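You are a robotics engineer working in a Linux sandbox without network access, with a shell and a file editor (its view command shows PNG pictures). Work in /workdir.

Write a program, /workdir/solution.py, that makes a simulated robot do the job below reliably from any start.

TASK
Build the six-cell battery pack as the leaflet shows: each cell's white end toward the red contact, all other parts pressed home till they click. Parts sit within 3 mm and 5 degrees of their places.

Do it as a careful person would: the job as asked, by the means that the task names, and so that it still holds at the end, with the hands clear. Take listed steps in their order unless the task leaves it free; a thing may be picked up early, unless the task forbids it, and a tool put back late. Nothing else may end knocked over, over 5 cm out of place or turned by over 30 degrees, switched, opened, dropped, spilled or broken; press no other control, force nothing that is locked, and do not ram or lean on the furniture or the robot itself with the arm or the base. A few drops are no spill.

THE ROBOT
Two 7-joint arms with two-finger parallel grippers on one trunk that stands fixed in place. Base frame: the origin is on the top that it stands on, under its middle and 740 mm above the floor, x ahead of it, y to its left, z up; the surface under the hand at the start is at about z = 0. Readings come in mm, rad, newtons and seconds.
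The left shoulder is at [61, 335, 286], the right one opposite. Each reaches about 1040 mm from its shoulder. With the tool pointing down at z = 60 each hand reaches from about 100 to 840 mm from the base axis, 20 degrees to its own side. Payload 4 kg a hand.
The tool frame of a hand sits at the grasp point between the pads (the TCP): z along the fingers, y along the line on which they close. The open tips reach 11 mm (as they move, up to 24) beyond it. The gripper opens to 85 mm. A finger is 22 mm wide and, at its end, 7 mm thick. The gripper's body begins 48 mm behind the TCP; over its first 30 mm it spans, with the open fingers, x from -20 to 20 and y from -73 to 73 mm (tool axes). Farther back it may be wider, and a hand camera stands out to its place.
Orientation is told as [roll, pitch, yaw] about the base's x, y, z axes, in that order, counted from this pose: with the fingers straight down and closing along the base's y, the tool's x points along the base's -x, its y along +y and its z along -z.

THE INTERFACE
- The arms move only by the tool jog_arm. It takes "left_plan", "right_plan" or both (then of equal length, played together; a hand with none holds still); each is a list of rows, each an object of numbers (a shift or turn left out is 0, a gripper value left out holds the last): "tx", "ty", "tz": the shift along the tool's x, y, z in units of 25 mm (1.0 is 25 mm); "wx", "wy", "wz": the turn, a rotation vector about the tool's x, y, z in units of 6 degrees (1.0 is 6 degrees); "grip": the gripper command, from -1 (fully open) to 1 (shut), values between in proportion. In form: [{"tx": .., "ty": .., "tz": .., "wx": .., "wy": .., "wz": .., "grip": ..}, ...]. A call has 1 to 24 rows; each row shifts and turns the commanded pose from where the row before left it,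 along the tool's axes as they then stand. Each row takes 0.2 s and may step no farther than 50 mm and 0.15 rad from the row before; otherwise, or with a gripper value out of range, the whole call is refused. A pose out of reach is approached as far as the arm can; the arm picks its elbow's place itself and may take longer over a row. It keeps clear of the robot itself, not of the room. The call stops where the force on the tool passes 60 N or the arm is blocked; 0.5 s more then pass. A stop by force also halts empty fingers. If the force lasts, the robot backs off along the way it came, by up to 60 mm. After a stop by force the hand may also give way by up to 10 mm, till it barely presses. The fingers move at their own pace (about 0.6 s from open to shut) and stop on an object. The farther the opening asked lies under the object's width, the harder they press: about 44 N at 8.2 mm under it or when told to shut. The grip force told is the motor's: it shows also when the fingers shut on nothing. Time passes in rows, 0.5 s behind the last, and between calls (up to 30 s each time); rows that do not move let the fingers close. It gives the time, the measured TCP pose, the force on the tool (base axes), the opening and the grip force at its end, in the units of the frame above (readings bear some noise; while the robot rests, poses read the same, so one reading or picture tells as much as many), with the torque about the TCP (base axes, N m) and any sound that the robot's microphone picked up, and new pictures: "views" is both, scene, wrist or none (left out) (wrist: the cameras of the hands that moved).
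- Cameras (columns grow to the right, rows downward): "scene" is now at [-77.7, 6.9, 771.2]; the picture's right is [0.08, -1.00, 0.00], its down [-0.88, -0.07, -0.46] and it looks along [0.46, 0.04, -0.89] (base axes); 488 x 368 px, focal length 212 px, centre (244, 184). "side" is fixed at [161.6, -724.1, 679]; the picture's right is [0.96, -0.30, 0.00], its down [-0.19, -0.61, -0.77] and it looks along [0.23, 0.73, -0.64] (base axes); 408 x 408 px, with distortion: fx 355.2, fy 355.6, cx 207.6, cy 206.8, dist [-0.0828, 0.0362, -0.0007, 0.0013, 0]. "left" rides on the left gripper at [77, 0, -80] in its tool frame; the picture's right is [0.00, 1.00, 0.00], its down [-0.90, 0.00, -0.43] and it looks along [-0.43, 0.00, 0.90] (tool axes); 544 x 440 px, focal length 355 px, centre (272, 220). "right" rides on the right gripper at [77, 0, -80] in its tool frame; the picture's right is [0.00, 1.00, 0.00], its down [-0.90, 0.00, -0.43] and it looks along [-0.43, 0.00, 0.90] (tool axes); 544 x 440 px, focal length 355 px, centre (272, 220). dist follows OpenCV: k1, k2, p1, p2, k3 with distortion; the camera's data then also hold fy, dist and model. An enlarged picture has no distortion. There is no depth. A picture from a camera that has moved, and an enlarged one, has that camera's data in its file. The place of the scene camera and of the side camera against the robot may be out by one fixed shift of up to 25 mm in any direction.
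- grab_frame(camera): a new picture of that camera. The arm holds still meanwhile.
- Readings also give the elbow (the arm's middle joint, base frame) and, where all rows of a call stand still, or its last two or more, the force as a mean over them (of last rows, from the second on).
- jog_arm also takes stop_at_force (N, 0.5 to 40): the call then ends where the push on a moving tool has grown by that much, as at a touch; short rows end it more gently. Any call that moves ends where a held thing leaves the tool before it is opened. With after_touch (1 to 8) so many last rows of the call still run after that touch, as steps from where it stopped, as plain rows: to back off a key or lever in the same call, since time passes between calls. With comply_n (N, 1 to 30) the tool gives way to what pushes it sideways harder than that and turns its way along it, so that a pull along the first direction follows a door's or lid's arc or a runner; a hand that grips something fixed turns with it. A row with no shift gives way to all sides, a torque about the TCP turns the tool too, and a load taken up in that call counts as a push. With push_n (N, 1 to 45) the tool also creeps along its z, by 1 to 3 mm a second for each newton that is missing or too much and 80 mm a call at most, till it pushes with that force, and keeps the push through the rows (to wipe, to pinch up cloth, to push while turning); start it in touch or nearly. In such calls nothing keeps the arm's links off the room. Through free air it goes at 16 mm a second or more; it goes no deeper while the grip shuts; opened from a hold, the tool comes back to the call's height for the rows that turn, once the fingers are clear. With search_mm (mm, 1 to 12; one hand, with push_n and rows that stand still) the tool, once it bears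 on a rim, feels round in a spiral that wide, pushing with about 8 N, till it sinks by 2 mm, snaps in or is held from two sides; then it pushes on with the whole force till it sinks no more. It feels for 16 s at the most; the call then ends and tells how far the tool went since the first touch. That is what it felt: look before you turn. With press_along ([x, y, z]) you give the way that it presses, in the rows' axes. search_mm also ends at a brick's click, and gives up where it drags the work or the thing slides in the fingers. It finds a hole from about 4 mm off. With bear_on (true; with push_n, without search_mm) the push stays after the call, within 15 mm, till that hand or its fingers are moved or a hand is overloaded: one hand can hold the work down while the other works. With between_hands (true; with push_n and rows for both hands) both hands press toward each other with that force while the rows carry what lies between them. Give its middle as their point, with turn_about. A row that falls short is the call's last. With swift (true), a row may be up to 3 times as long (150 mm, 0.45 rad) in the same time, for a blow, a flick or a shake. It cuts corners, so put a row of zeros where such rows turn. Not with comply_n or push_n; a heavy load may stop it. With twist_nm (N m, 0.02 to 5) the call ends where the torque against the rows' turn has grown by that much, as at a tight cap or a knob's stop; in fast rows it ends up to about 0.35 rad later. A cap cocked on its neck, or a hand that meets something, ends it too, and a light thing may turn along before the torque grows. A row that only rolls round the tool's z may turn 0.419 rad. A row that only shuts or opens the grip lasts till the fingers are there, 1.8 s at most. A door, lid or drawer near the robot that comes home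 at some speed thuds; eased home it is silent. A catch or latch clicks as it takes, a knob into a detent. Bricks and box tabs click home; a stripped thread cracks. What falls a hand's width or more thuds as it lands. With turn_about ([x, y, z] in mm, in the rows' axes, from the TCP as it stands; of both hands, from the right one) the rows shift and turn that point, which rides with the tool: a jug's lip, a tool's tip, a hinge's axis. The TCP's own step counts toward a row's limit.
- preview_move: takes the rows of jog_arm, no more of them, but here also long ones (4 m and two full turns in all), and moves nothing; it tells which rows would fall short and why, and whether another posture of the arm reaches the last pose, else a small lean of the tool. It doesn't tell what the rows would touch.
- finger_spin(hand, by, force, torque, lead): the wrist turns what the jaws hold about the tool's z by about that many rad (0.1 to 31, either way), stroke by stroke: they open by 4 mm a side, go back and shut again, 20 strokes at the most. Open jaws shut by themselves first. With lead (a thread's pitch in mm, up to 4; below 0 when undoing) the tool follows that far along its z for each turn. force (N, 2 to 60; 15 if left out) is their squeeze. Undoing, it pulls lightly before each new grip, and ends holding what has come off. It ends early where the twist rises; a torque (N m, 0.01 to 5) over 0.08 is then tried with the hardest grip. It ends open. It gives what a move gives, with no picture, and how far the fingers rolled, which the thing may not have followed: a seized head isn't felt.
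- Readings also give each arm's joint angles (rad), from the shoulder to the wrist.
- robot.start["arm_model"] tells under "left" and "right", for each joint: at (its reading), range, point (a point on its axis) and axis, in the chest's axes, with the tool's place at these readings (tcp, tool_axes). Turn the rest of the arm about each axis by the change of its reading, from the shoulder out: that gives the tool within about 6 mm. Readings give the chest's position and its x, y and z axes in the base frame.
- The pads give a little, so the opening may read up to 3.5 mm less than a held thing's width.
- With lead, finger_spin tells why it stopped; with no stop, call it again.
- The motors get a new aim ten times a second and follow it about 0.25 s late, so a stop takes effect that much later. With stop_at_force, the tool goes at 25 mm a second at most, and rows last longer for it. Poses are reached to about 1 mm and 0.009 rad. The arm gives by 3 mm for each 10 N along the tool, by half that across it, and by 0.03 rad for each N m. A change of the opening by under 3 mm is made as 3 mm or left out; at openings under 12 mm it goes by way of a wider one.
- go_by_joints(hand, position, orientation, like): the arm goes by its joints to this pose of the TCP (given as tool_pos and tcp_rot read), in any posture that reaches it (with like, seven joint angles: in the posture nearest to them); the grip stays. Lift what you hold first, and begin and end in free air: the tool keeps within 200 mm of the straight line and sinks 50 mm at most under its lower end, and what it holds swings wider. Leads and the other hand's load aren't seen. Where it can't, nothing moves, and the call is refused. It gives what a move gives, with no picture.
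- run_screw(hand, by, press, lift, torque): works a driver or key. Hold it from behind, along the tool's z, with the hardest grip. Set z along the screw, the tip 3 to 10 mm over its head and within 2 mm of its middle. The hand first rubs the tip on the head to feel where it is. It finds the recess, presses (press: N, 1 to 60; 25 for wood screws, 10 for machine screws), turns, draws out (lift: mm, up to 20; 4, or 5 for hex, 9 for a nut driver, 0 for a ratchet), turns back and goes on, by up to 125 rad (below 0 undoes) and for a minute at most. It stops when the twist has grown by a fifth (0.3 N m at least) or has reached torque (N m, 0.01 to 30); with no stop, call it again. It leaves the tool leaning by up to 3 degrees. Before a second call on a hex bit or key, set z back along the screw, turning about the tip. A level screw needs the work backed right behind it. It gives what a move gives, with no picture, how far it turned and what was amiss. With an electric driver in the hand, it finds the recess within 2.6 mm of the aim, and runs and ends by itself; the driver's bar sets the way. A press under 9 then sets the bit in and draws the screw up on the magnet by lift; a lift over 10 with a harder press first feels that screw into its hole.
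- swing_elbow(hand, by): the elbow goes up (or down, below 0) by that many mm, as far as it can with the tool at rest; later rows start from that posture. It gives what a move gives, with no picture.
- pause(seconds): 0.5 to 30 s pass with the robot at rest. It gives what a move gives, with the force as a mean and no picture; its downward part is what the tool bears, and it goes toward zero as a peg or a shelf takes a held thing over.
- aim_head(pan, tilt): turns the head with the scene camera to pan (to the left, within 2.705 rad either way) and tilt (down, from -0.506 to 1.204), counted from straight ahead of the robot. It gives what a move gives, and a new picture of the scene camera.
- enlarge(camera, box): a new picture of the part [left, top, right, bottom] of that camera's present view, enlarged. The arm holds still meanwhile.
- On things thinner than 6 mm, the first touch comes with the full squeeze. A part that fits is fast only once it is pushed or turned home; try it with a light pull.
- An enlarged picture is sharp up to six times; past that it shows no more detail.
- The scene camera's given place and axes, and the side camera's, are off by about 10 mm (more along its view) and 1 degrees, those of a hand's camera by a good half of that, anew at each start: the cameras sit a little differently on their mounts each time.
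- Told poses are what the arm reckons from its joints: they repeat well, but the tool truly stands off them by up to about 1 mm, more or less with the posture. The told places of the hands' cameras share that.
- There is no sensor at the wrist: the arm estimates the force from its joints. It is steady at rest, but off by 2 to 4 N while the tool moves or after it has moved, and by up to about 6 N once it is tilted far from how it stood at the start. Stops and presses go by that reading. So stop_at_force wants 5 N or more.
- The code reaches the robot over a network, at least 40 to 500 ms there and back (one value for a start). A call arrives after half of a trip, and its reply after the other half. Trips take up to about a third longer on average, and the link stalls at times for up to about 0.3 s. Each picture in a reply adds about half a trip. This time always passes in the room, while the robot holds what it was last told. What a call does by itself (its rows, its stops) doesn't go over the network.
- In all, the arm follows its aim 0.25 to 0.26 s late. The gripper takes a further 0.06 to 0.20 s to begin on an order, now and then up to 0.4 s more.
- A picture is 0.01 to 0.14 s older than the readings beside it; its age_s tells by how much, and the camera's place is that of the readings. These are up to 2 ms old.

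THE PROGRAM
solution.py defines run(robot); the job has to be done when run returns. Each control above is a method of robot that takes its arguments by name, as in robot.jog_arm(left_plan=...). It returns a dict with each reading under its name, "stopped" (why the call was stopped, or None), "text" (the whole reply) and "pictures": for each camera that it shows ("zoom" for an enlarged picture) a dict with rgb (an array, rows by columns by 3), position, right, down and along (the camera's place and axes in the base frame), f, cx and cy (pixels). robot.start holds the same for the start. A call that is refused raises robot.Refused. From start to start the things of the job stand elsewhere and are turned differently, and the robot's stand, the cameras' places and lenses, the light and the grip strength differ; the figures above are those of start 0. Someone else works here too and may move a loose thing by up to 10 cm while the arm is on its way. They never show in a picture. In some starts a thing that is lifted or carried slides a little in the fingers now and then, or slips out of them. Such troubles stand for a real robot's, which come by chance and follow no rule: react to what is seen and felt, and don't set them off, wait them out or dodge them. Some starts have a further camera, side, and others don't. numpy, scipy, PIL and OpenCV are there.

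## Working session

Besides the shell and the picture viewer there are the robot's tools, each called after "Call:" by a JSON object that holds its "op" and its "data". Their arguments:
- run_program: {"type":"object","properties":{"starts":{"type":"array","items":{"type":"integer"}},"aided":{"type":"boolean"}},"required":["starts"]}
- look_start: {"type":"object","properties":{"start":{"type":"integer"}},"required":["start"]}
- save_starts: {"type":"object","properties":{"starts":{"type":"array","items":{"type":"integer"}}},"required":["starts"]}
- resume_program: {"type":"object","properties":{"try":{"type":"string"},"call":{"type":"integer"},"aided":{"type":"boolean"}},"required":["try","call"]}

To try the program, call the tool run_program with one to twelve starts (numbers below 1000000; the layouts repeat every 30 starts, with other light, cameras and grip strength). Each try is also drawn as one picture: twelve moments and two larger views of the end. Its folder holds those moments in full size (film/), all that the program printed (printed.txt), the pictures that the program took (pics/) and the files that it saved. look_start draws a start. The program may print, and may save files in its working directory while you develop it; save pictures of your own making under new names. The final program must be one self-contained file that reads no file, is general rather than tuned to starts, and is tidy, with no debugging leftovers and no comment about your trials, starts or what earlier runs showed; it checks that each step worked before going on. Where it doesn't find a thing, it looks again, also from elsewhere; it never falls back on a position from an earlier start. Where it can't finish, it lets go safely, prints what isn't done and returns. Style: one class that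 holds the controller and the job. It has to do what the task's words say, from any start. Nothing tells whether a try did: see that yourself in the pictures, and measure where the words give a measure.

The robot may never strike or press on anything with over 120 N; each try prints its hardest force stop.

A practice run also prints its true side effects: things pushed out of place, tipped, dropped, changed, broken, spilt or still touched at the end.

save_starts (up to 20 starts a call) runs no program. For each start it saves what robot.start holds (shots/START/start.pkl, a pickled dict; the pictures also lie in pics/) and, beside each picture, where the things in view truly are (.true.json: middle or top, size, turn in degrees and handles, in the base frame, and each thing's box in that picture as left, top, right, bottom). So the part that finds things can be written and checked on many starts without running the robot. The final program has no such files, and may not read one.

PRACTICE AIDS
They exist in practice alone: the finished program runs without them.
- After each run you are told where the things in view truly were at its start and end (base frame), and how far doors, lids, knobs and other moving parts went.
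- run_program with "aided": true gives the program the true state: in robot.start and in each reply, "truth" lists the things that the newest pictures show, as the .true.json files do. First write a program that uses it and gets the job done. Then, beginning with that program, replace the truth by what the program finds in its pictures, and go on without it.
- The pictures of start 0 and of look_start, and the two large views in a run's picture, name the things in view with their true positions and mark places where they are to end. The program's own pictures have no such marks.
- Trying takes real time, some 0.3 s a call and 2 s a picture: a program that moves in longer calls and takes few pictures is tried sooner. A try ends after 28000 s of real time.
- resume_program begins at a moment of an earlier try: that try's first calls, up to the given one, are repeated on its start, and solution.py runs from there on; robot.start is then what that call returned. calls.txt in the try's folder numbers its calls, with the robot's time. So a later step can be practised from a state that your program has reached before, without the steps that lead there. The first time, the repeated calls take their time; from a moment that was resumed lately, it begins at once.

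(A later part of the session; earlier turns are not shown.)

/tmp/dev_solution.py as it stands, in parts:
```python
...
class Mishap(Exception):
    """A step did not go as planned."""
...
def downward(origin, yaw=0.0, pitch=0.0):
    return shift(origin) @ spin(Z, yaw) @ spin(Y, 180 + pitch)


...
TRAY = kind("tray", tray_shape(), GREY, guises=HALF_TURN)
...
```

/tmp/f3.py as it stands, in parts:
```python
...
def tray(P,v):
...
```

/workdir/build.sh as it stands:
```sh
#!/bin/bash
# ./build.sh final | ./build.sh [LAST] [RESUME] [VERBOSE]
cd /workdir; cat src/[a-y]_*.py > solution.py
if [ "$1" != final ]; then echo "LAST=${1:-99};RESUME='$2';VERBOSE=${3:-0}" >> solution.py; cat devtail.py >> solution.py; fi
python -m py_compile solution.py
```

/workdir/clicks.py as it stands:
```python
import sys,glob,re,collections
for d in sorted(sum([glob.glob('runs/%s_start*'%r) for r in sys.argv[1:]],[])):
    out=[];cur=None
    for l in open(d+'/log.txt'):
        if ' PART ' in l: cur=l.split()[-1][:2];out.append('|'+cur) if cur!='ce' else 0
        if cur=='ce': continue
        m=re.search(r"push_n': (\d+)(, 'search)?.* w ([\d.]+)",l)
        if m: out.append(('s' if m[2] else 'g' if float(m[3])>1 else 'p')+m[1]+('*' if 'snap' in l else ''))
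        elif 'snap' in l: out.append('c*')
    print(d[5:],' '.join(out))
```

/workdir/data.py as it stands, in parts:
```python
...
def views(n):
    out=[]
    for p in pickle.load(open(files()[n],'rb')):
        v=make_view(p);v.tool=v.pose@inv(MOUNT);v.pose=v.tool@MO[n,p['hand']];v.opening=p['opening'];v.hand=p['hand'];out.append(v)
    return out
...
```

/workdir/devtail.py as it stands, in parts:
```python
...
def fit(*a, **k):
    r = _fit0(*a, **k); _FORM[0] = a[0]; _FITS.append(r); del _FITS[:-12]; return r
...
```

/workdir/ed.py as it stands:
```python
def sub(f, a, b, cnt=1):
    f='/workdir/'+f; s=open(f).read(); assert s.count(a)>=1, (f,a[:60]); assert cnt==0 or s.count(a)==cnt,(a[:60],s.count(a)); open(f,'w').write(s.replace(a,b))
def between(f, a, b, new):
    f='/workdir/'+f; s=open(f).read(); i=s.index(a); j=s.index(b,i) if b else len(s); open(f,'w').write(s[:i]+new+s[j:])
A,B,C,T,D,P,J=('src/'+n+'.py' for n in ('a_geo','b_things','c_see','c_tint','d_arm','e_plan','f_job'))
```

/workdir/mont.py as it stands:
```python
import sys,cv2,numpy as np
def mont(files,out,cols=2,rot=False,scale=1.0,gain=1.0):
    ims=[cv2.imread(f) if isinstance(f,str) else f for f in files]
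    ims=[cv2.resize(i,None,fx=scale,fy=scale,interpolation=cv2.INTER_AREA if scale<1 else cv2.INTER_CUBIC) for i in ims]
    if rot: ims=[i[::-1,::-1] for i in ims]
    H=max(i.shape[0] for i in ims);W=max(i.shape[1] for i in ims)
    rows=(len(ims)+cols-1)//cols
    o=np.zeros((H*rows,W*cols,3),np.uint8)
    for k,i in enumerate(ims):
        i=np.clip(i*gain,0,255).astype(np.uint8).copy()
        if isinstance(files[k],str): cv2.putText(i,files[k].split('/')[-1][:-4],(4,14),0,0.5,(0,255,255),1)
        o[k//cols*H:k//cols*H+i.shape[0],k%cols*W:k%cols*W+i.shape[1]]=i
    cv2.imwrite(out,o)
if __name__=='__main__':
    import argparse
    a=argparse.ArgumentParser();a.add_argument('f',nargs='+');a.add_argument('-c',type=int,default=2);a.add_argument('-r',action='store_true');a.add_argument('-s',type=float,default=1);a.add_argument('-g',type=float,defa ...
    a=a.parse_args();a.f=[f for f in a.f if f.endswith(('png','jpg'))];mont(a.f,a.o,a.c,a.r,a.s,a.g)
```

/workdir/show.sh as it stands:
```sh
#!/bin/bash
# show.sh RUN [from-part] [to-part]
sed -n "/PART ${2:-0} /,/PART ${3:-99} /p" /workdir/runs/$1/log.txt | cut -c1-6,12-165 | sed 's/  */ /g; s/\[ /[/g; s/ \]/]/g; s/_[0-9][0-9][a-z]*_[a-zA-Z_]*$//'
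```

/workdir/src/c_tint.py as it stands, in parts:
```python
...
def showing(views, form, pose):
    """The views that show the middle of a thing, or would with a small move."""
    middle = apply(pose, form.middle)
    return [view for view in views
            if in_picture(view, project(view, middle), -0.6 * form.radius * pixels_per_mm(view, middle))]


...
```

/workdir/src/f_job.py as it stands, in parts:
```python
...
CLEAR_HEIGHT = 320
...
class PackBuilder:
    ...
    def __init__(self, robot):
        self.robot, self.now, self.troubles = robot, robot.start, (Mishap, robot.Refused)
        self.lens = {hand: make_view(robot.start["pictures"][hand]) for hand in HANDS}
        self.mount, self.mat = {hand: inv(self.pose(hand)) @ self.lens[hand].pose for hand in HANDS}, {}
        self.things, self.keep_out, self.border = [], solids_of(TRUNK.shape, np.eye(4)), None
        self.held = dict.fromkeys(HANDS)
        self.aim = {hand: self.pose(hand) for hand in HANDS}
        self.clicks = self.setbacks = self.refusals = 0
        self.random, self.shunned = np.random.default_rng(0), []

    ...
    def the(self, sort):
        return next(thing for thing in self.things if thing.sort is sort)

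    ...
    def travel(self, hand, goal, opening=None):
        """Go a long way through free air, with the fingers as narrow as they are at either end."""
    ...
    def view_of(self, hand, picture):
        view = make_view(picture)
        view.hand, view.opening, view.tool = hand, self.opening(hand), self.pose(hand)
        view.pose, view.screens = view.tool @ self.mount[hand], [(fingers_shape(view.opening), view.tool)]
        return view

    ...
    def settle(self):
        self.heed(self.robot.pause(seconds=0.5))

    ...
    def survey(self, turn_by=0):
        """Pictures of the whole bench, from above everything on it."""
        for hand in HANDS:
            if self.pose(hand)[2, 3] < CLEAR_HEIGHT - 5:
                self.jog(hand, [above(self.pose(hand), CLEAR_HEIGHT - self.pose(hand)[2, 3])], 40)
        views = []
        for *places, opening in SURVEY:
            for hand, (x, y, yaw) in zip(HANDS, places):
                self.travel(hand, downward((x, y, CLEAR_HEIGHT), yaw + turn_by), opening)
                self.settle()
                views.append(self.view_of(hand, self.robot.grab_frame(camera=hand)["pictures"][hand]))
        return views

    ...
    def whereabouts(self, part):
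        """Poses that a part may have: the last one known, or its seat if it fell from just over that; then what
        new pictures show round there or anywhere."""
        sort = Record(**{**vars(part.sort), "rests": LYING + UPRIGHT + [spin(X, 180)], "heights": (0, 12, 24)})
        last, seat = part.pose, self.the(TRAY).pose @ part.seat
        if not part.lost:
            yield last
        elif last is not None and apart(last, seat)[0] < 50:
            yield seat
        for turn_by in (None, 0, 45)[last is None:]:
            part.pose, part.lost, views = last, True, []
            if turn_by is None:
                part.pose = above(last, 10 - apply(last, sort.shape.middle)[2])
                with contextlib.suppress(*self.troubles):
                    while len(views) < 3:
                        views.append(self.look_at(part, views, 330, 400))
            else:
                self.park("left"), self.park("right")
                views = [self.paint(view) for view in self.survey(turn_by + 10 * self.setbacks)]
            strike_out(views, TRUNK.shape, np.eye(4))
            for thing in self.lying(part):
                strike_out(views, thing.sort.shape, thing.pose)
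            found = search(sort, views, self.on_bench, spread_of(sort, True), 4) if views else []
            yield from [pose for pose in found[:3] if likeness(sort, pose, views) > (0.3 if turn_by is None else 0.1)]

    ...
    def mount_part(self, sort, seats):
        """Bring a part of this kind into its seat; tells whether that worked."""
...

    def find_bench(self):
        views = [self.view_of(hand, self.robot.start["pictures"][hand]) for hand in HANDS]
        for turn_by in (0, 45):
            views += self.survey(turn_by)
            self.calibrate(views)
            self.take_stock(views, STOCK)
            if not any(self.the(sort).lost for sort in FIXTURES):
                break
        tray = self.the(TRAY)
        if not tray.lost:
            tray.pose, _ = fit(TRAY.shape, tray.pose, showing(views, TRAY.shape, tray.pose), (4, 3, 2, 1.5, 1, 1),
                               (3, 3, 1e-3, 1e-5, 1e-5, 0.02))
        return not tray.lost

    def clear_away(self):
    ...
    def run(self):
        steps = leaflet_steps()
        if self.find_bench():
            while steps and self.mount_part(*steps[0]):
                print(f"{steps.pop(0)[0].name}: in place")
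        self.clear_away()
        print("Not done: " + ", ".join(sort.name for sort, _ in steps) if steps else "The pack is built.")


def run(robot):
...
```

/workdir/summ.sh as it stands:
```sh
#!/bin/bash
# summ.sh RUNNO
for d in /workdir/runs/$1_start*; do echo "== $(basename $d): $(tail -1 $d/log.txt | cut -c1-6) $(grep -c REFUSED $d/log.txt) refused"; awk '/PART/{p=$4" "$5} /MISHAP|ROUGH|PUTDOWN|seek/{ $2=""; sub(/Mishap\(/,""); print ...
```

```bash
cd /workdir && ./summ.sh 034 6; python clicks.py 034 032 2>&1 | cut -c1-230 | head -30; grep -B7 "MISHAP" runs/034_start67/log.txt | cut -c1-150
```

```text
== 034_start61: 1741.7 1 refused
 11 thermal 1165.4 PUTDOWN right
 12 yellow 1331.8 PUTDOWN right
== 034_start62: 1524.4 1 refused
 9 cell 835.0 MISHAP 58 'it slipped out of the fingers')
 9 cell 854.9 seek 0 [371.3 341.9 18.5 103.3 93.5 48. ] o059_09cel_seek
 12 yellow 1111.4 ROUGH right w 26.0 cost 10.7 tilt 0 tip [ 2.2 2.7 -3. ] appr [ 1. -
 12 yellow 1134.6 PUTDOWN right
 15 pin 1407.6 ROUGH right w 22.0 cost 11.1 tilt 15 tip [ 3. -7.4 1.1] appr [ 0.97
 15 pin 1428.3 PUTDOWN right
== 034_start63: 1467.2 0 refused
== 034_start64: 1592.8 0 refused
 7 cell 758.2 MISHAP 46 'it slipped out of the fingers')
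 7 cell 778.4 seek 0 [ 344.4 94.4 9.4 118.9 -106.7 -26.6] o047_07cel_seek
 11 thermal 1087.2 PUTDOWN left
== 034_start65: 1482.7 0 refused
 11 thermal 993.6 PUTDOWN left
== 034_start66: 1749.7 1 refused
 11 thermal 1204.3 PUTDOWN right
== 034_start67: 1551.7 0 refused
 11 thermal 1031.8 MISHAP 68 'the fingers did not get hold of it')
 11 thermal 1072.3 seek 1 [ 220.5 -211.5 4.6 -69.9 -68.7 -80.8] o070_11swi_seek
== 034_start87: 1502.6 2 refused
032_start53 |br g18* g1 |br g18* g1 |br g18* g1 |br g18* g1 |bo g18* g1 |sw c* |fu g18 g30* g1 |li s12 g18 g30* g1 |pi s12 g18 g30* g1 |pi g18 g30* g1
032_start54 |br g18* g1 |br g18* g1 |br g18* g1 |br g18* g1 |bo g18* g1 |sw g18* g1 |fu g18* g1 |li g18 g30* g1 |pi g18* g1 |pi g18 g30* g1
032_start55 |br g18* g1 |br g18* g1 |br g18* g1 |br g18* g1 |bo g18* g1 |sw g18* g1 |fu g18* g1 |li g18* g1 |pi g18 g30* g1 |pi g18 g30* g1
032_start56 |br g18* g1 |br g18* g1 |br g18* g1 |br g18* g1 |bo g18* g1 |sw g18* g1 |fu g18 g30* g1 |li g18* g1 |pi g18* g1 |pi g18 g30* g1
032_start57 |br g18* g1 |br c* |br g18* g1 |br s12*
032_start58 |br g18* g1 |br g18* g1 |br g18* g1 |br g18* g1 |bo g18* g1 |sw g18* g1 |fu g18 g30* g1 |li g18 g30* g1 |pi s12 g18 g30 g1 p18 p30* p1 |pi g18 g30* g1
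032_start59 |br g18* g1 |br g18* g1 |br g18* g1 |br g18* g1 |bo g18* g1 |sw g18* g1 |fu g18* g1 |li g18 g30* g1 |pi g18* g1 |pi s12 g18 g30* g1
032_start60 |br g18* g1 |br g18* g1 |br g18* g1 |br g18* g1 |bo g18* g1 |sw g18* g1 |fu g18 g30* g1 |li s12 g18 g30* g1 |pi g18* g1 |pi g18 g30* g1
034_start61 |br g18* g1 |br g18* g1 |br g18* g1 |br g18* g1 |bo g18* g1 |sw g18* g1 |fu g18* g1 |li g18* g1 |pi s12* |pi g18 g30* g1
034_start62 |br g18* g1 |br g18* g1 |br s12* |br g18* g1 |bo g18* g1 |sw g18* g1 |fu s12 g18 g30* g1 |li s12 g18* g1 |pi g18* g1 |pi g18 g30* g1
034_start63 |br g18* g1 |br g18* g1 |br g18* g1 |br g18* g1 |bo g18* g1 |sw g18* g1 |fu g18* g1 |li g18* g1 |pi g18 c* g1 |pi g18 g30* g1
034_start64 |br g18* g1 |br g18* g1 |br g18* g1 |br g18* g1 |bo c* |sw g18* g1 |fu g18 g30* g1 |li g18* g1 |pi s12 g18 g30* g1 |pi g18* g1
034_start65 |br g18* g1 |br g18* g1 |br g18* g1 |br g18* g1 |bo g18* g1 |sw g18* g1 |fu g18* g1 |li g18 g30* g1 |pi s12 g18 g30* g1 |pi g18 g30* g1
034_start66 |br g18* g1 |br g18* g1 |br g18* g1 |br g18* g1 |bo g18* g1 |sw s12* |fu g18* g1 |li s12 g18 g30* g1 |pi g18 g30* g1 |pi g18 g30* g1
034_start67 |br g18* g1 |br g18* g1 |br g18* g1 |br g18* g1 |bo g18* g1 |sw g18* g1 |fu g18* g1 |li g18 g30* g1 |pi g18 g30* g1 |pi g18 g30* g1
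034_start87 |br g18* g1 |br g18* g1 |br g18* g1 |br g18* g1 |bo g18* g1 |sw g18* g1 |fu g18* g1 |li g18* g1 |pi s12 g18 g30* g1 |pi s12 g18 g30* g1
 984.6  751      cmd r {'push_n': 1} [421.3, 64.6, 56.7] F [-1.0, 0.0, 1.2] w 28.1
 989.1  753   inserted, click 1
 989.1  753 PART 11 thermal switch
1013.3  765   locate True [ 283.3 -173.5    3.   -61.5   73.9   61.5] moved [ 1.3 13.3] sup 0.88 like 0.77 o065_11swi_locate
1013.3  765   examine True o066_11swi_exam
1013.3  767  PICK left w 19.0 cost 2.5 tilt 0 tip [  2.2   0.  -10.7] appr [1. 0. 0.]
1024.7  773   refit l [0.1 0.3 0.1] [ 0.1 -0.  -0. ] (99 99 99) o067_11swi_refit
1031.8  776 MISHAP 68 Mishap('the fingers did not get hold of it') 
```

```bash
cd /workdir && python - <<'EOF'
from ed import *
sub(J, '''                self.travel(hand, downward((x, y, CLEAR_HEIGHT), yaw + turn_by), opening)
                self.settle()
                views.append(self.view_of(hand, self.robot.grab_frame(camera=hand)["pictures"][hand]))
''', '''                with contextlib.suppress(*self.troubles):
                    self.travel(hand, downward((x, y, CLEAR_HEIGHT), yaw + turn_by), opening)
                    self.settle()
                    views.append(self.view_of(hand, self.robot.grab_frame(camera=hand)["pictures"][hand]))
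''')
sub(J, "(Mishap, robot.Refused)", "(Mishap, robot.Refused, ValueError)")
sub(J, '''        tray = self.the(TRAY)
        if not tray.lost:
            tray.pose, _ = fit(TRAY.shape, tray.pose, showing(views, TRAY.shape, tray.pose), (4, 3, 2, 1.5, 1, 1),
                               (3, 3, 1e-3, 1e-5, 1e-5, 0.02))
        return not tray.lost
''', '''        tray = self.the(TRAY)
        if tray.lost:
            raise Mishap("the tray is nowhere to be seen")
        tray.pose, _ = fit(TRAY.shape, tray.pose, showing(views, TRAY.shape, tray.pose), (4, 3, 2, 1.5, 1, 1),
                           (3, 3, 1e-3, 1e-5, 1e-5, 0.02))
''')
sub(J, '''        if self.find_bench():
            while steps and self.mount_part(*steps[0]):
                print(f"{steps.pop(0)[0].name}: in place")
''', '''        try:
            self.find_bench()
            while steps and self.mount_part(*steps[0]):
                print(f"{steps.pop(0)[0].name}: in place")
        except self.troubles as mishap:
            print(mishap)
''')
sub(J, '''    def find_bench(self):
''', '''    def find_bench(self):
        """Look over the bench, once more from other sides if a fixture is missing."""
''')
EOF
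./build.sh
```

```text
(no output)
```

Call:
{"op": "run_program", "data": {"starts": [68,69,70,71,72,73,74,75]}}

```text
start 68: the program ran to its end; ended at 1388 s after 818 calls; force stops 0; side effects: none; picture: runs/035_start68/film.png
truly, at the start (base frame, mm): lithium cell middle [300.0, 329.0, 17.0], turned -113.0 degrees; lithium cell middle [345.0, 310.0, 17.0], turned 67.0 degrees; lithium cell middle [389.0, 292.0, 17.0], turned -113.0 degrees; lithium cell middle [265.0, 244.0, 17.0], turned 67.0 degrees; lithium cell middle [309.0, 225.0, 17.0], turned 67.0 degrees; lithium cell middle [353.0, 207.0, 17.0], turned -113.0 degrees; blue contact bridge middle [188.0, -202.0, 3.0], turned -30.0 degrees; red contact bridge middle [290.0, -222.0, 3.0], turned 162.0 degrees; white contact bridge middle [491.0, -406.0, 3.0], turned 95.0 degrees; white contact bridge middle [533.0, -145.0, 3.0], turned -140.0 degrees; protection board middle [507.0, 37.0, 21.0], turned -91.0 degrees; yellow fuse middle [543.0, -216.0, 3.0], turned 82.0 degrees; white thermal switch middle [188.0, -287.0, 3.0], turned -178.0 degrees; battery lid middle [196.0, -49.0, 7.0], turned -146.0 degrees; locking pin middle [449.0, -219.0, 7.0], turned -168.0 degrees; contact block middle [405.0, -315.0, 8.0], turned -90.0 degrees
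truly, at the end (base frame, mm): lithium cell middle [404.0, -106.0, 22.0], turned -90.0 degrees; lithium cell middle [438.0, 37.0, 22.0], turned -90.0 degrees; lithium cell middle [438.0, -107.0, 22.0], turned -91.0 degrees; lithium cell middle [403.0, 37.0, 22.0], turned -90.0 degrees; lithium cell middle [403.0, -35.0, 22.0], turned -90.0 degrees; lithium cell middle [438.0, -35.0, 22.0], turned -90.0 degrees; blue contact bridge middle [421.0, 74.0, 23.0], turned -90.0 degrees; red contact bridge middle [421.0, -142.0, 23.0], turned 90.0 degrees; white contact bridge middle [421.0, 2.0, 23.0], turned -90.0 degrees; white contact bridge middle [421.0, -70.0, 23.0], turned 90.0 degrees; protection board middle [421.0, -34.0, 31.0], turned -90.0 degrees; yellow fuse middle [421.0, -154.0, 23.0], turned 90.0 degrees; white thermal switch middle [421.0, 85.0, 23.0], turned -91.0 degrees; battery lid middle [421.0, -34.0, 29.0], turned -90.0 degrees; locking pin middle [421.0, 96.0, 34.0], turned -154.0 degrees; locking pin middle [420.0, -165.0, 34.0], turned 165.0 degrees
16 placed; The pack is built. real 1149

start 69: the program ran to its end; ended at 1557 s after 821 calls; force stops 0; side effects: none; picture: runs/035_start69/film.png
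truly, at the start (base frame, mm): lithium cell middle [392.0, 365.0, 17.0], turned -91.0 degrees; lithium cell middle [440.0, 364.0, 17.0], turned 89.0 degrees; lithium cell middle [488.0, 363.0, 17.0], turned -91.0 degrees; lithium cell middle [390.0, 273.0, 17.0], turned 89.0 degrees; lithium cell middle [438.0, 272.0, 17.0], turned 89.0 degrees; lithium cell middle [486.0, 271.0, 17.0], turned -91.0 degrees; blue contact bridge middle [284.0, -223.0, 3.0], turned 164.0 degrees; red contact bridge middle [199.0, -284.0, 3.0], turned -37.0 degrees; white contact bridge middle [362.0, -112.0, 7.0], turned -173.0 degrees; white contact bridge middle [628.0, -246.0, 3.0], turned -80.0 degrees; protection board middle [517.0, 87.0, 21.0], turned -94.0 degrees; yellow fuse middle [568.0, -304.0, 3.0], turned 13.0 degrees; white thermal switch middle [207.0, 70.0, 3.0], turned 22.0 degrees; battery lid middle [300.0, 15.0, 7.0], turned -88.0 degrees; locking pin middle [512.0, -160.0, 7.0], turned 38.0 degrees; locking pin middle [518.0, -227.0, 7.0], turned -40.0 degrees
truly, at the end (base frame, mm): lithium cell middle [403.0, -57.0, 22.0], turned -90.0 degrees; lithium cell middle [403.0, 15.0, 22.0], turned -90.0 degrees; lithium cell middle [403.0, 87.0, 22.0], turned -90.0 degrees; lithium cell middle [437.0, -57.0, 22.0], turned -90.0 degrees; lithium cell middle [438.0, 86.0, 22.0], turned -90.0 degrees; lithium cell middle [437.0, 15.0, 22.0], turned -91.0 degrees; blue contact bridge middle [420.0, 123.0, 23.0], turned -90.0 degrees; red contact bridge middle [420.0, -93.0, 23.0], turned -90.0 degrees; white contact bridge middle [420.0, -21.0, 23.0], turned 90.0 degrees; white contact bridge middle [420.0, 51.0, 23.0], turned 89.0 degrees; protection board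 middle [420.0, 15.0, 31.0], turned 90.0 degrees; yellow fuse middle [420.0, -105.0, 23.0], turned -90.0 degrees; white thermal switch middle [421.0, 134.0, 23.0], turned -90.0 degrees; battery lid middle [420.0, 15.0, 29.0], turned -90.0 degrees; locking pin middle [421.0, 146.0, 34.0], turned -97.0 degrees; locking pin middle [420.0, -116.0, 34.0], turned -131.0 degrees
16 placed; The pack is built. real 1194

start 70: the program ran to its end; ended at 1569 s after 807 calls; force stops 0; side effects: none; picture: runs/035_start70/film.png
truly, at the start (base frame, mm): lithium cell middle [367.0, 320.0, 17.0], turned -116.0 degrees; lithium cell middle [410.0, 299.0, 17.0], turned 64.0 degrees; lithium cell middle [453.0, 278.0, 17.0], turned -116.0 degrees; lithium cell middle [326.0, 238.0, 17.0], turned 64.0 degrees; lithium cell middle [370.0, 217.0, 17.0], turned 64.0 degrees; lithium cell middle [413.0, 196.0, 17.0], turned -116.0 degrees; blue contact bridge middle [617.0, -317.0, 3.0], turned 118.0 degrees; red contact bridge middle [526.0, -205.0, 3.0], turned 111.0 degrees; white contact bridge middle [320.0, -33.0, 3.0], turned -179.0 degrees; white contact bridge middle [288.0, -159.0, 3.0], turned 91.0 degrees; protection board middle [523.0, 10.0, 21.0], turned -99.0 degrees; yellow fuse middle [281.0, -367.0, 3.0], turned 107.0 degrees; white thermal switch middle [329.0, -101.0, 3.0], turned -20.0 degrees; battery lid middle [150.0, 16.0, 7.0], turned -80.0 degrees; locking pin middle [545.0, -254.0, 7.0], turned 7.0 degrees; locking pin middle [542.0, -309.0, 7.0], turned -68.0 degrees
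truly, at the end (base frame, mm): lithium cell middle [437.0, -34.0, 22.0], turned -90.0 degrees; lithium cell middle [402.0, -35.0, 22.0], turned -90.0 degrees; lithium cell middle [402.0, -106.0, 22.0], turned -90.0 degrees; lithium cell middle [437.0, 37.0, 22.0], turned -90.0 degrees; lithium cell middle [403.0, 37.0, 22.0], turned -90.0 degrees; lithium cell middle [437.0, -106.0, 22.0], turned -90.0 degrees; blue contact bridge middle [419.0, 73.0, 23.0], turned -90.0 degrees; red contact bridge middle [419.0, -143.0, 23.0], turned -90.0 degrees; white contact bridge middle [419.0, 1.0, 23.0], turned 90.0 degrees; white contact bridge middle [419.0, -71.0, 23.0], turned 90.0 degrees; protection board middle [419.0, -35.0, 31.0], turned 90.0 degrees; yellow fuse middle [419.0, -154.0, 23.0], turned 90.0 degrees; white thermal switch middle [419.0, 85.0, 23.0], turned -90.0 degrees; battery lid middle [419.0, -35.0, 29.0], turned -90.0 degrees; locking pin middle [419.0, -166.0, 34.0], turned 167.0 degrees; locking pin middle [419.0, 97.0, 34.0], turned 134.0 degrees
16 placed; The pack is built. real 1219

start 71: the program ran to its end; ended at 1427 s after 822 calls; force stops 0; side effects: none; picture: runs/035_start71/film.png
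truly, at the start (base frame, mm): lithium cell middle [251.0, 443.0, 17.0], turned -74.0 degrees; lithium cell middle [298.0, 457.0, 17.0], turned 106.0 degrees; lithium cell middle [344.0, 470.0, 17.0], turned -74.0 degrees; lithium cell middle [277.0, 355.0, 17.0], turned 106.0 degrees; lithium cell middle [323.0, 368.0, 17.0], turned 106.0 degrees; lithium cell middle [369.0, 382.0, 17.0], turned -74.0 degrees; blue contact bridge middle [611.0, -181.0, 3.0], turned -100.0 degrees; red contact bridge middle [273.0, -200.0, 3.0], turned -27.0 degrees; white contact bridge middle [523.0, -49.0, 3.0], turned 122.0 degrees; white contact bridge middle [538.0, -124.0, 3.0], turned -79.0 degrees; protection board middle [495.0, 169.0, 9.0], turned -98.0 degrees; yellow fuse middle [206.0, -137.0, 3.0], turned -25.0 degrees; white thermal switch middle [486.0, -116.0, 3.0], turned 173.0 degrees; battery lid middle [186.0, 37.0, 7.0], turned 139.0 degrees; locking pin middle [220.0, -270.0, 7.0], turned -133.0 degrees; locking pin middle [544.0, -183.0, 7.0], turned -71.0 degrees
truly, at the end (base frame, mm): lithium cell middle [402.0, 115.0, 22.0], turned -90.0 degrees; lithium cell middle [402.0, 186.0, 22.0], turned -90.0 degrees; lithium cell middle [437.0, 186.0, 22.0], turned -90.0 degrees; lithium cell middle [436.0, 42.0, 22.0], turned -90.0 degrees; lithium cell middle [437.0, 114.0, 22.0], turned -90.0 degrees; lithium cell middle [402.0, 43.0, 22.0], turned -90.0 degrees; blue contact bridge middle [419.0, 222.0, 23.0], turned 90.0 degrees; red contact bridge middle [419.0, 6.0, 23.0], turned -90.0 degrees; white contact bridge middle [419.0, 78.0, 23.0], turned 90.0 degrees; white contact bridge middle [419.0, 150.0, 23.0], turned 90.0 degrees; protection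 board middle [419.0, 114.0, 31.0], turned 90.0 degrees; yellow fuse middle [419.0, -5.0, 23.0], turned -90.0 degrees; white thermal switch middle [419.0, 234.0, 23.0], turned -90.0 degrees; battery lid middle [419.0, 114.0, 29.0], turned -90.0 degrees; locking pin middle [419.0, -17.0, 34.0], turned -26.0 degrees; locking pin middle [419.0, 245.0, 34.0], turned 60.0 degrees
16 placed; The pack is built. real 1109

start 72: the program ran to its end; ended at 1583 s after 806 calls; force stops 0; side effects: none; picture: runs/035_start72/film.png
truly, at the start (base frame, mm): lithium cell middle [402.0, 411.0, 17.0], turned -78.0 degrees; lithium cell middle [449.0, 422.0, 17.0], turned 102.0 degrees; lithium cell middle [496.0, 432.0, 17.0], turned -78.0 degrees; lithium cell middle [422.0, 321.0, 17.0], turned 102.0 degrees; lithium cell middle [469.0, 332.0, 17.0], turned 102.0 degrees; lithium cell middle [515.0, 342.0, 17.0], turned -78.0 degrees; blue contact bridge middle [520.0, -290.0, 3.0], turned -146.0 degrees; red contact bridge middle [525.0, -194.0, 3.0], turned -75.0 degrees; white contact bridge middle [271.0, -91.0, 3.0], turned -77.0 degrees; white contact bridge middle [267.0, -325.0, 3.0], turned 107.0 degrees; protection board middle [521.0, 5.0, 21.0], turned -98.0 degrees; yellow fuse middle [237.0, 129.0, 3.0], turned 172.0 degrees; white thermal switch middle [233.0, -210.0, 3.0], turned -29.0 degrees; battery lid middle [182.0, 77.0, 7.0], turned 123.0 degrees; locking pin middle [438.0, -328.0, 7.0], turned 179.0 degrees; locking pin middle [342.0, -44.0, 7.0], turned 117.0 degrees
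truly, at the end (base frame, mm): lithium cell middle [402.0, -8.0, 22.0], turned -90.0 degrees; lithium cell middle [402.0, 136.0, 22.0], turned -90.0 degrees; lithium cell middle [403.0, 64.0, 22.0], turned -90.0 degrees; lithium cell middle [437.0, -7.0, 22.0], turned -90.0 degrees; lithium cell middle [437.0, 64.0, 22.0], turned -90.0 degrees; lithium cell middle [437.0, 137.0, 22.0], turned -90.0 degrees; blue contact bridge middle [420.0, 172.0, 23.0], turned 90.0 degrees; red contact bridge middle [419.0, -44.0, 23.0], turned -90.0 degrees; white contact bridge middle [420.0, 100.0, 23.0], turned 90.0 degrees; white contact bridge middle [420.0, 28.0, 23.0], turned -90.0 degrees; protection board middle [420.0, 64.0, 31.0], turned 90.0 degrees; yellow fuse middle [419.0, -55.0, 23.0], turned -90.0 degrees; white thermal switch middle [420.0, 184.0, 23.0], turned -90.0 degrees; battery lid middle [420.0, 64.0, 29.0], turned -90.0 degrees; locking pin middle [420.0, 195.0, 34.0], turned 94.0 degrees; locking pin middle [419.0, -67.0, 34.0], turned 102.0 degrees
16 placed; The pack is built. real 1246

start 73: the program ran to its end; ended at 1910 s after 879 calls; force stops 0; side effects: none; picture: runs/035_start73/film.png
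truly, at the start (base frame, mm): lithium cell middle [356.0, 320.0, 17.0], turned -102.0 degrees; lithium cell middle [403.0, 309.0, 17.0], turned 78.0 degrees; lithium cell middle [450.0, 299.0, 17.0], turned -102.0 degrees; lithium cell middle [336.0, 230.0, 17.0], turned 78.0 degrees; lithium cell middle [383.0, 220.0, 17.0], turned 78.0 degrees; lithium cell middle [430.0, 209.0, 17.0], turned -102.0 degrees; blue contact bridge middle [163.0, -235.0, 3.0], turned -13.0 degrees; red contact bridge middle [136.0, -58.0, 3.0], turned 50.0 degrees; white contact bridge middle [266.0, -371.0, 3.0], turned -177.0 degrees; white contact bridge middle [185.0, -341.0, 3.0], turned 93.0 degrees; protection board middle [507.0, -9.0, 4.0], turned 90.0 degrees; yellow fuse middle [451.0, -224.0, 3.0], turned 68.0 degrees; white thermal switch middle [445.0, -68.0, 9.0], turned 170.0 degrees; battery lid middle [255.0, -42.0, 7.0], turned -89.0 degrees; locking pin middle [138.0, -114.0, 7.0], turned 51.0 degrees; locking pin middle [500.0, -284.0, 7.0], turned 37.0 degrees
truly, at the end (base frame, mm): lithium cell middle [352.0, 36.0, 22.0], turned -90.0 degrees; lithium cell middle [352.0, -108.0, 22.0], turned -90.0 degrees; lithium cell middle [352.0, -35.0, 22.0], turned -90.0 degrees; lithium cell middle [387.0, -107.0, 22.0], turned -90.0 degrees; lithium cell middle [387.0, -35.0, 22.0], turned -90.0 degrees; lithium cell middle [387.0, 36.0, 22.0], turned -90.0 degrees; blue contact bridge middle [369.0, 72.0, 23.0], turned 90.0 degrees; red contact bridge middle [369.0, -144.0, 23.0], turned 90.0 degrees; white contact bridge middle [369.0, -72.0, 23.0], turned -90.0 degrees; white contact bridge middle [369.0, 0.0, 23.0], turned -90.0 degrees; protection board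 middle [369.0, -36.0, 31.0], turned -90.0 degrees; yellow fuse middle [369.0, -155.0, 23.0], turned -90.0 degrees; white thermal switch middle [369.0, 84.0, 23.0], turned 90.0 degrees; battery lid middle [369.0, -36.0, 29.0], turned -90.0 degrees; locking pin middle [369.0, 96.0, 34.0], turned 131.0 degrees; locking pin middle [369.0, -167.0, 34.0], turned -88.0 degrees
16 placed; white bridge: it found no way there; nothing moved; The pack is built. real 1461

start 74: the program ran to its end; ended at 1929 s after 998 calls; force stops 0; side effects: none; picture: runs/035_start74/film.png
truly, at the start (base frame, mm): lithium cell middle [329.0, 435.0, 17.0], turned -81.0 degrees; lithium cell middle [377.0, 443.0, 17.0], turned 99.0 degrees; lithium cell middle [424.0, 450.0, 17.0], turned -81.0 degrees; lithium cell middle [344.0, 344.0, 17.0], turned 99.0 degrees; lithium cell middle [391.0, 352.0, 17.0], turned 99.0 degrees; lithium cell middle [439.0, 359.0, 17.0], turned -81.0 degrees; blue contact bridge middle [513.0, -103.0, 3.0], turned -65.0 degrees; red contact bridge middle [164.0, -102.0, 3.0], turned -38.0 degrees; white contact bridge middle [344.0, 102.0, 3.0], turned -5.0 degrees; white contact bridge middle [308.0, -71.0, 3.0], turned 28.0 degrees; protection board middle [564.0, 125.0, 4.0], turned -87.0 degrees; yellow fuse middle [508.0, -247.0, 3.0], turned -111.0 degrees; white thermal switch middle [130.0, -7.0, 3.0], turned -132.0 degrees; battery lid middle [297.0, 110.0, 7.0], turned -92.0 degrees; locking pin middle [476.0, 67.0, 7.0], turned 101.0 degrees; locking pin middle [214.0, 70.0, 7.0], turned 149.0 degrees
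truly, at the end (base frame, mm): lithium cell middle [402.0, 115.0, 22.0], turned -90.0 degrees; lithium cell middle [402.0, 42.0, 22.0], turned -90.0 degrees; lithium cell middle [437.0, 186.0, 22.0], turned -90.0 degrees; lithium cell middle [437.0, 42.0, 22.0], turned -90.0 degrees; lithium cell middle [436.0, 115.0, 22.0], turned -90.0 degrees; lithium cell middle [402.0, 186.0, 22.0], turned -90.0 degrees; blue contact bridge middle [420.0, 222.0, 23.0], turned -90.0 degrees; red contact bridge middle [419.0, 6.0, 23.0], turned 90.0 degrees; white contact bridge middle [420.0, 150.0, 23.0], turned 90.0 degrees; white contact bridge middle [419.0, 78.0, 23.0], turned -90.0 degrees; protection board middle [420.0, 114.0, 31.0], turned -90.0 degrees; yellow fuse middle [419.0, -5.0, 23.0], turned 90.0 degrees; white thermal switch middle [420.0, 234.0, 23.0], turned -90.0 degrees; battery lid middle [420.0, 114.0, 29.0], turned -90.0 degrees; locking pin middle [420.0, 245.0, 34.0], turned 72.0 degrees; locking pin middle [419.0, -17.0, 34.0], turned -136.0 degrees
16 placed; cell: the fingers did not get hold of it; board: it is not where it was; board: it is not where it was; The pack is built. real 1460

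start 75: the program ran to its end; ended at 1749 s after 876 calls; force stops 0; side effects: none; picture: runs/035_start75/film.png
truly, at the start (base frame, mm): lithium cell middle [272.0, 375.0, 17.0], turned -129.0 degrees; lithium cell middle [309.0, 345.0, 17.0], turned 51.0 degrees; lithium cell middle [347.0, 315.0, 17.0], turned -129.0 degrees; lithium cell middle [214.0, 304.0, 17.0], turned 51.0 degrees; lithium cell middle [251.0, 274.0, 17.0], turned 51.0 degrees; lithium cell middle [289.0, 243.0, 17.0], turned -129.0 degrees; blue contact bridge middle [460.0, -156.0, 3.0], turned -104.0 degrees; red contact bridge middle [356.0, -160.0, 3.0], turned 65.0 degrees; white contact bridge middle [623.0, -244.0, 3.0], turned 55.0 degrees; white contact bridge middle [312.0, -44.0, 3.0], turned -145.0 degrees; protection board middle [558.0, -79.0, 4.0], turned -86.0 degrees; yellow fuse middle [553.0, -230.0, 3.0], turned 17.0 degrees; white thermal switch middle [209.0, 83.0, 3.0], turned -165.0 degrees; battery lid middle [253.0, -187.0, 7.0], turned -82.0 degrees; locking pin middle [406.0, -172.0, 7.0], turned -104.0 degrees; locking pin middle [537.0, -322.0, 7.0], turned -142.0 degrees
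truly, at the end (base frame, mm): lithium cell middle [403.0, 86.0, 22.0], turned -90.0 degrees; lithium cell middle [437.0, 86.0, 22.0], turned -90.0 degrees; lithium cell middle [437.0, 14.0, 22.0], turned -90.0 degrees; lithium cell middle [403.0, -58.0, 22.0], turned -90.0 degrees; lithium cell middle [403.0, 15.0, 22.0], turned -90.0 degrees; lithium cell middle [438.0, -57.0, 22.0], turned -90.0 degrees; blue contact bridge middle [420.0, 122.0, 23.0], turned -90.0 degrees; red contact bridge middle [420.0, -94.0, 23.0], turned -90.0 degrees; white contact bridge middle [420.0, 50.0, 23.0], turned -90.0 degrees; white contact bridge middle [420.0, -22.0, 23.0], turned 90.0 degrees; protection board middle [420.0, 14.0, 31.0], turned -90.0 degrees; yellow fuse middle [420.0, -105.0, 23.0], turned -90.0 degrees; white thermal switch middle [420.0, 134.0, 23.0], turned -89.0 degrees; battery lid middle [420.0, 14.0, 29.0], turned -90.0 degrees; locking pin middle [419.0, 145.0, 34.0], turned -165.0 degrees; locking pin middle [420.0, -117.0, 34.0], turned -92.0 degrees
16 placed; The pack is built. real 1376
```

```bash
cd /workdir; ./summ.sh 035 8; grep -B6 -A3 "did not get hold" runs/035_start74/log.txt | cut -c1-6,12-150; ./show.sh 035_start74 10 11 | head -40
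```

```text
== 035_start68: 1383.2 1 refused
 14 pin 1176.5 ROUGH right w 22.0 cost 8.0 tilt 0 tip [ 3. -0.1 -1.6] appr [1. 0. 
 14 pin 1191.9 PUTDOWN right
== 035_start69: 1552.3 2 refused
 12 yellow 1165.9 PUTDOWN right
== 035_start70: 1563.2 1 refused
== 035_start71: 1422.6 0 refused
== 035_start72: 1577.9 2 refused
== 035_start73: 1904.4 7 refused
 3 white 512.8 MISHAP 20 Refused('it found no way there; nothing moved')
 11 thermal 1312.9 PUTDOWN left
== 035_start74: 1924.7 0 refused
 8 cell 847.0 MISHAP 51 'the fingers did not get hold of it')
 10 board 1071.7 seek 0 [ 575.1 123.6 1.7 116.8 3.8 -135.4] o064_10boa_seek
 10 board 1142.9 MISHAP 69 'it is not where it was')
 10 board 1165.0 MISHAP 71 'it is not where it was')
 10 board 1165.0 PUTDOWN right
 12 yellow 1446.0 PUTDOWN right
 15 pin 1777.7 ROUGH left w 21.0 cost 9.5 tilt 0 tip [ 3.7 3.9 -0.9] appr [1. 0. 0
 15 pin 1804.8 PUTDOWN left
== 035_start75: 1743.4 0 refused
 12 yellow 1263.0 PUTDOWN right
 15 pin 1629.7 PUTDOWN left
 812.4 PART 8 cell
 830.6   locate True [328.9 435.4  17.1   0.    0.  -81. ] moved [1.4 0.7] sup 0.73 like 0.61 o049_08cel_locate
 830.6  PICK left w 18.2 cost 3.2 tilt 15 tip [-11.6   0.   -2.4] appr [ 0.  0. -1.]
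 841.8   refit l [0.3 0.2 0. ] [-0. -0. -0.] (67 70 60) o050_08cel_refit
 841.8      cmd l  [334.1, 447.9, 40.8] F [-0.5, 2.5, 0.7] w 24.4 stopped in row 11 (left hand): the force on the tool changed
 845.5    creep l False [-0.3  0.4 -2.6 -0.1 -0.1  0.3]
 847.0 MISHAP 51 Mishap('the fingers did not get hold of it') 
 866.0   locate True [328.5 435.3  17.1   0.    0.  -80.8] moved [0.4 0.1] sup 0.68 like 0.61 o052_08cel_locate
 866.0  PICK left w 18.2 cost 5.0 tilt 15 tip [-11.6   0.   -2.4] appr [ 0.  0. -1.]
 884.4   refit l [0.4 0.2 0.1] [ 0.1  0.  -0.1] (64 65 80) o053_08cel_refit
 990.1 PART 10 board
1071.7 seek 0 [575.1 123.6 1.7 116.8 3.8 -135.4] o064
1094.6 relate [0.4 -0.5 -0.1]
1094.6 locate True [577. 124.4 7.5 141.2 4.2 -109.5] moved [6.2 22.9] sup 0.74 like 0.72 o065
1094.6 PICK right w 28.0 cost 6.0 tilt 29 tip [-2.8 0. 13.7] appr [0.97 0. -0.26]
1112.1 refit r [-0.3 -0.1 -0.] [-0. -0. -0.1] (66 66 62) o066
1116.8 shut r 27.9
1121.1 hold r w 28.0 slide 0.25 moved [-0.2 0.5 0.1] [0.1 -1.7 0.1] (62 61 55) o067
1121.1 HANDOVER from right w 8.0 cost 1.4 tip [0. -0. 16.] at [320. -7. 70.]
1142.9 FAILED refit it is not where it was (55 38 39) o068
1142.9 MISHAP 69 Mishap('it is not where it was') 
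1142.9 HANDOVER from right w 8.0 cost 2.6 tip [0. -0. 16.] at [363. -169. 72.]
1165.0 FAILED refit it is not where it was (53 60 53) o070
1165.0 MISHAP 71 Mishap('it is not where it was') 
1165.0 PUTDOWN right
1210.3 locate True [218.6 -90.5 4. -0.2 90. 0.2] moved [2.1 0.2] sup 0.76 like 0.71 o072
1210.3 PICK left w 28.0 cost 1.8 tilt 0 tip [3.2 0. 26.1] appr [1. 0. 0.]
1232.9 refit l [-0.4 0.4 0.] [-0. -0. -0.1] (85 86 69) o073
1237.5 shut l 27.9
1241.8 hold l w 28.0 slide 0.25 moved [-0.1 -0.2 0.2] [0.1 0. -0.1] (60 60 57) o074
1241.8 HANDOVER from left w 8.0 cost 1.5 tip [0. -0. 16.] at [322. 169. 71.]
1266.9 refit r [0.3 -0.5 -0.1] [-0.1 0.1 -0.1] (80 78 78) o075
1271.7 shut r 8.0
1280.6 hold r w 8.0 slide 2.5 moved [-1. -0.1 1.8] [-0.6 -0.3 -0.1] (75 76 69) o076
1280.6 INSERT right
1292.2 sight r [1.1 -0.5 -0.2] [-0. 0.1 -0.] (75 75 74) o077
1297.7 cmd r {'push_n': 18} [421.2, 113.1, 58.6] F [-1.4, 1.1, 20.0] w 8.0 heard: snap
1300.5 cmd r {'push_n': 1} [421.4, 113.5, 58.7] F [-3.2, -1.9, 2.3] w 8.0
1306.2 inserted, click 1
1306.2 PART 11 thermal switch
```

```bash
cd /workdir && python mont.py runs/035_start74/o06[78]*.jpg runs/035_start74/o070*.jpg -c 3 -s 0.9; grep -n "def borne_out" -A8 src/c_tint.py
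```

```text
170:def borne_out(sort, pose, support, views):
171-    """Whether edges and colours together show that the thing is there."""
172-    return support > 0.4 and support + likeness(sort, pose, views) > 0.7
173-
174-
175-def seeds(sort, views, allowed):
176-    """Resting poses at all places where the pictures show the thing's paint."""
177-    form, poses = sort.shape, []
178-    pitch = np.clip(form.radius / 8, 3, 14)
```

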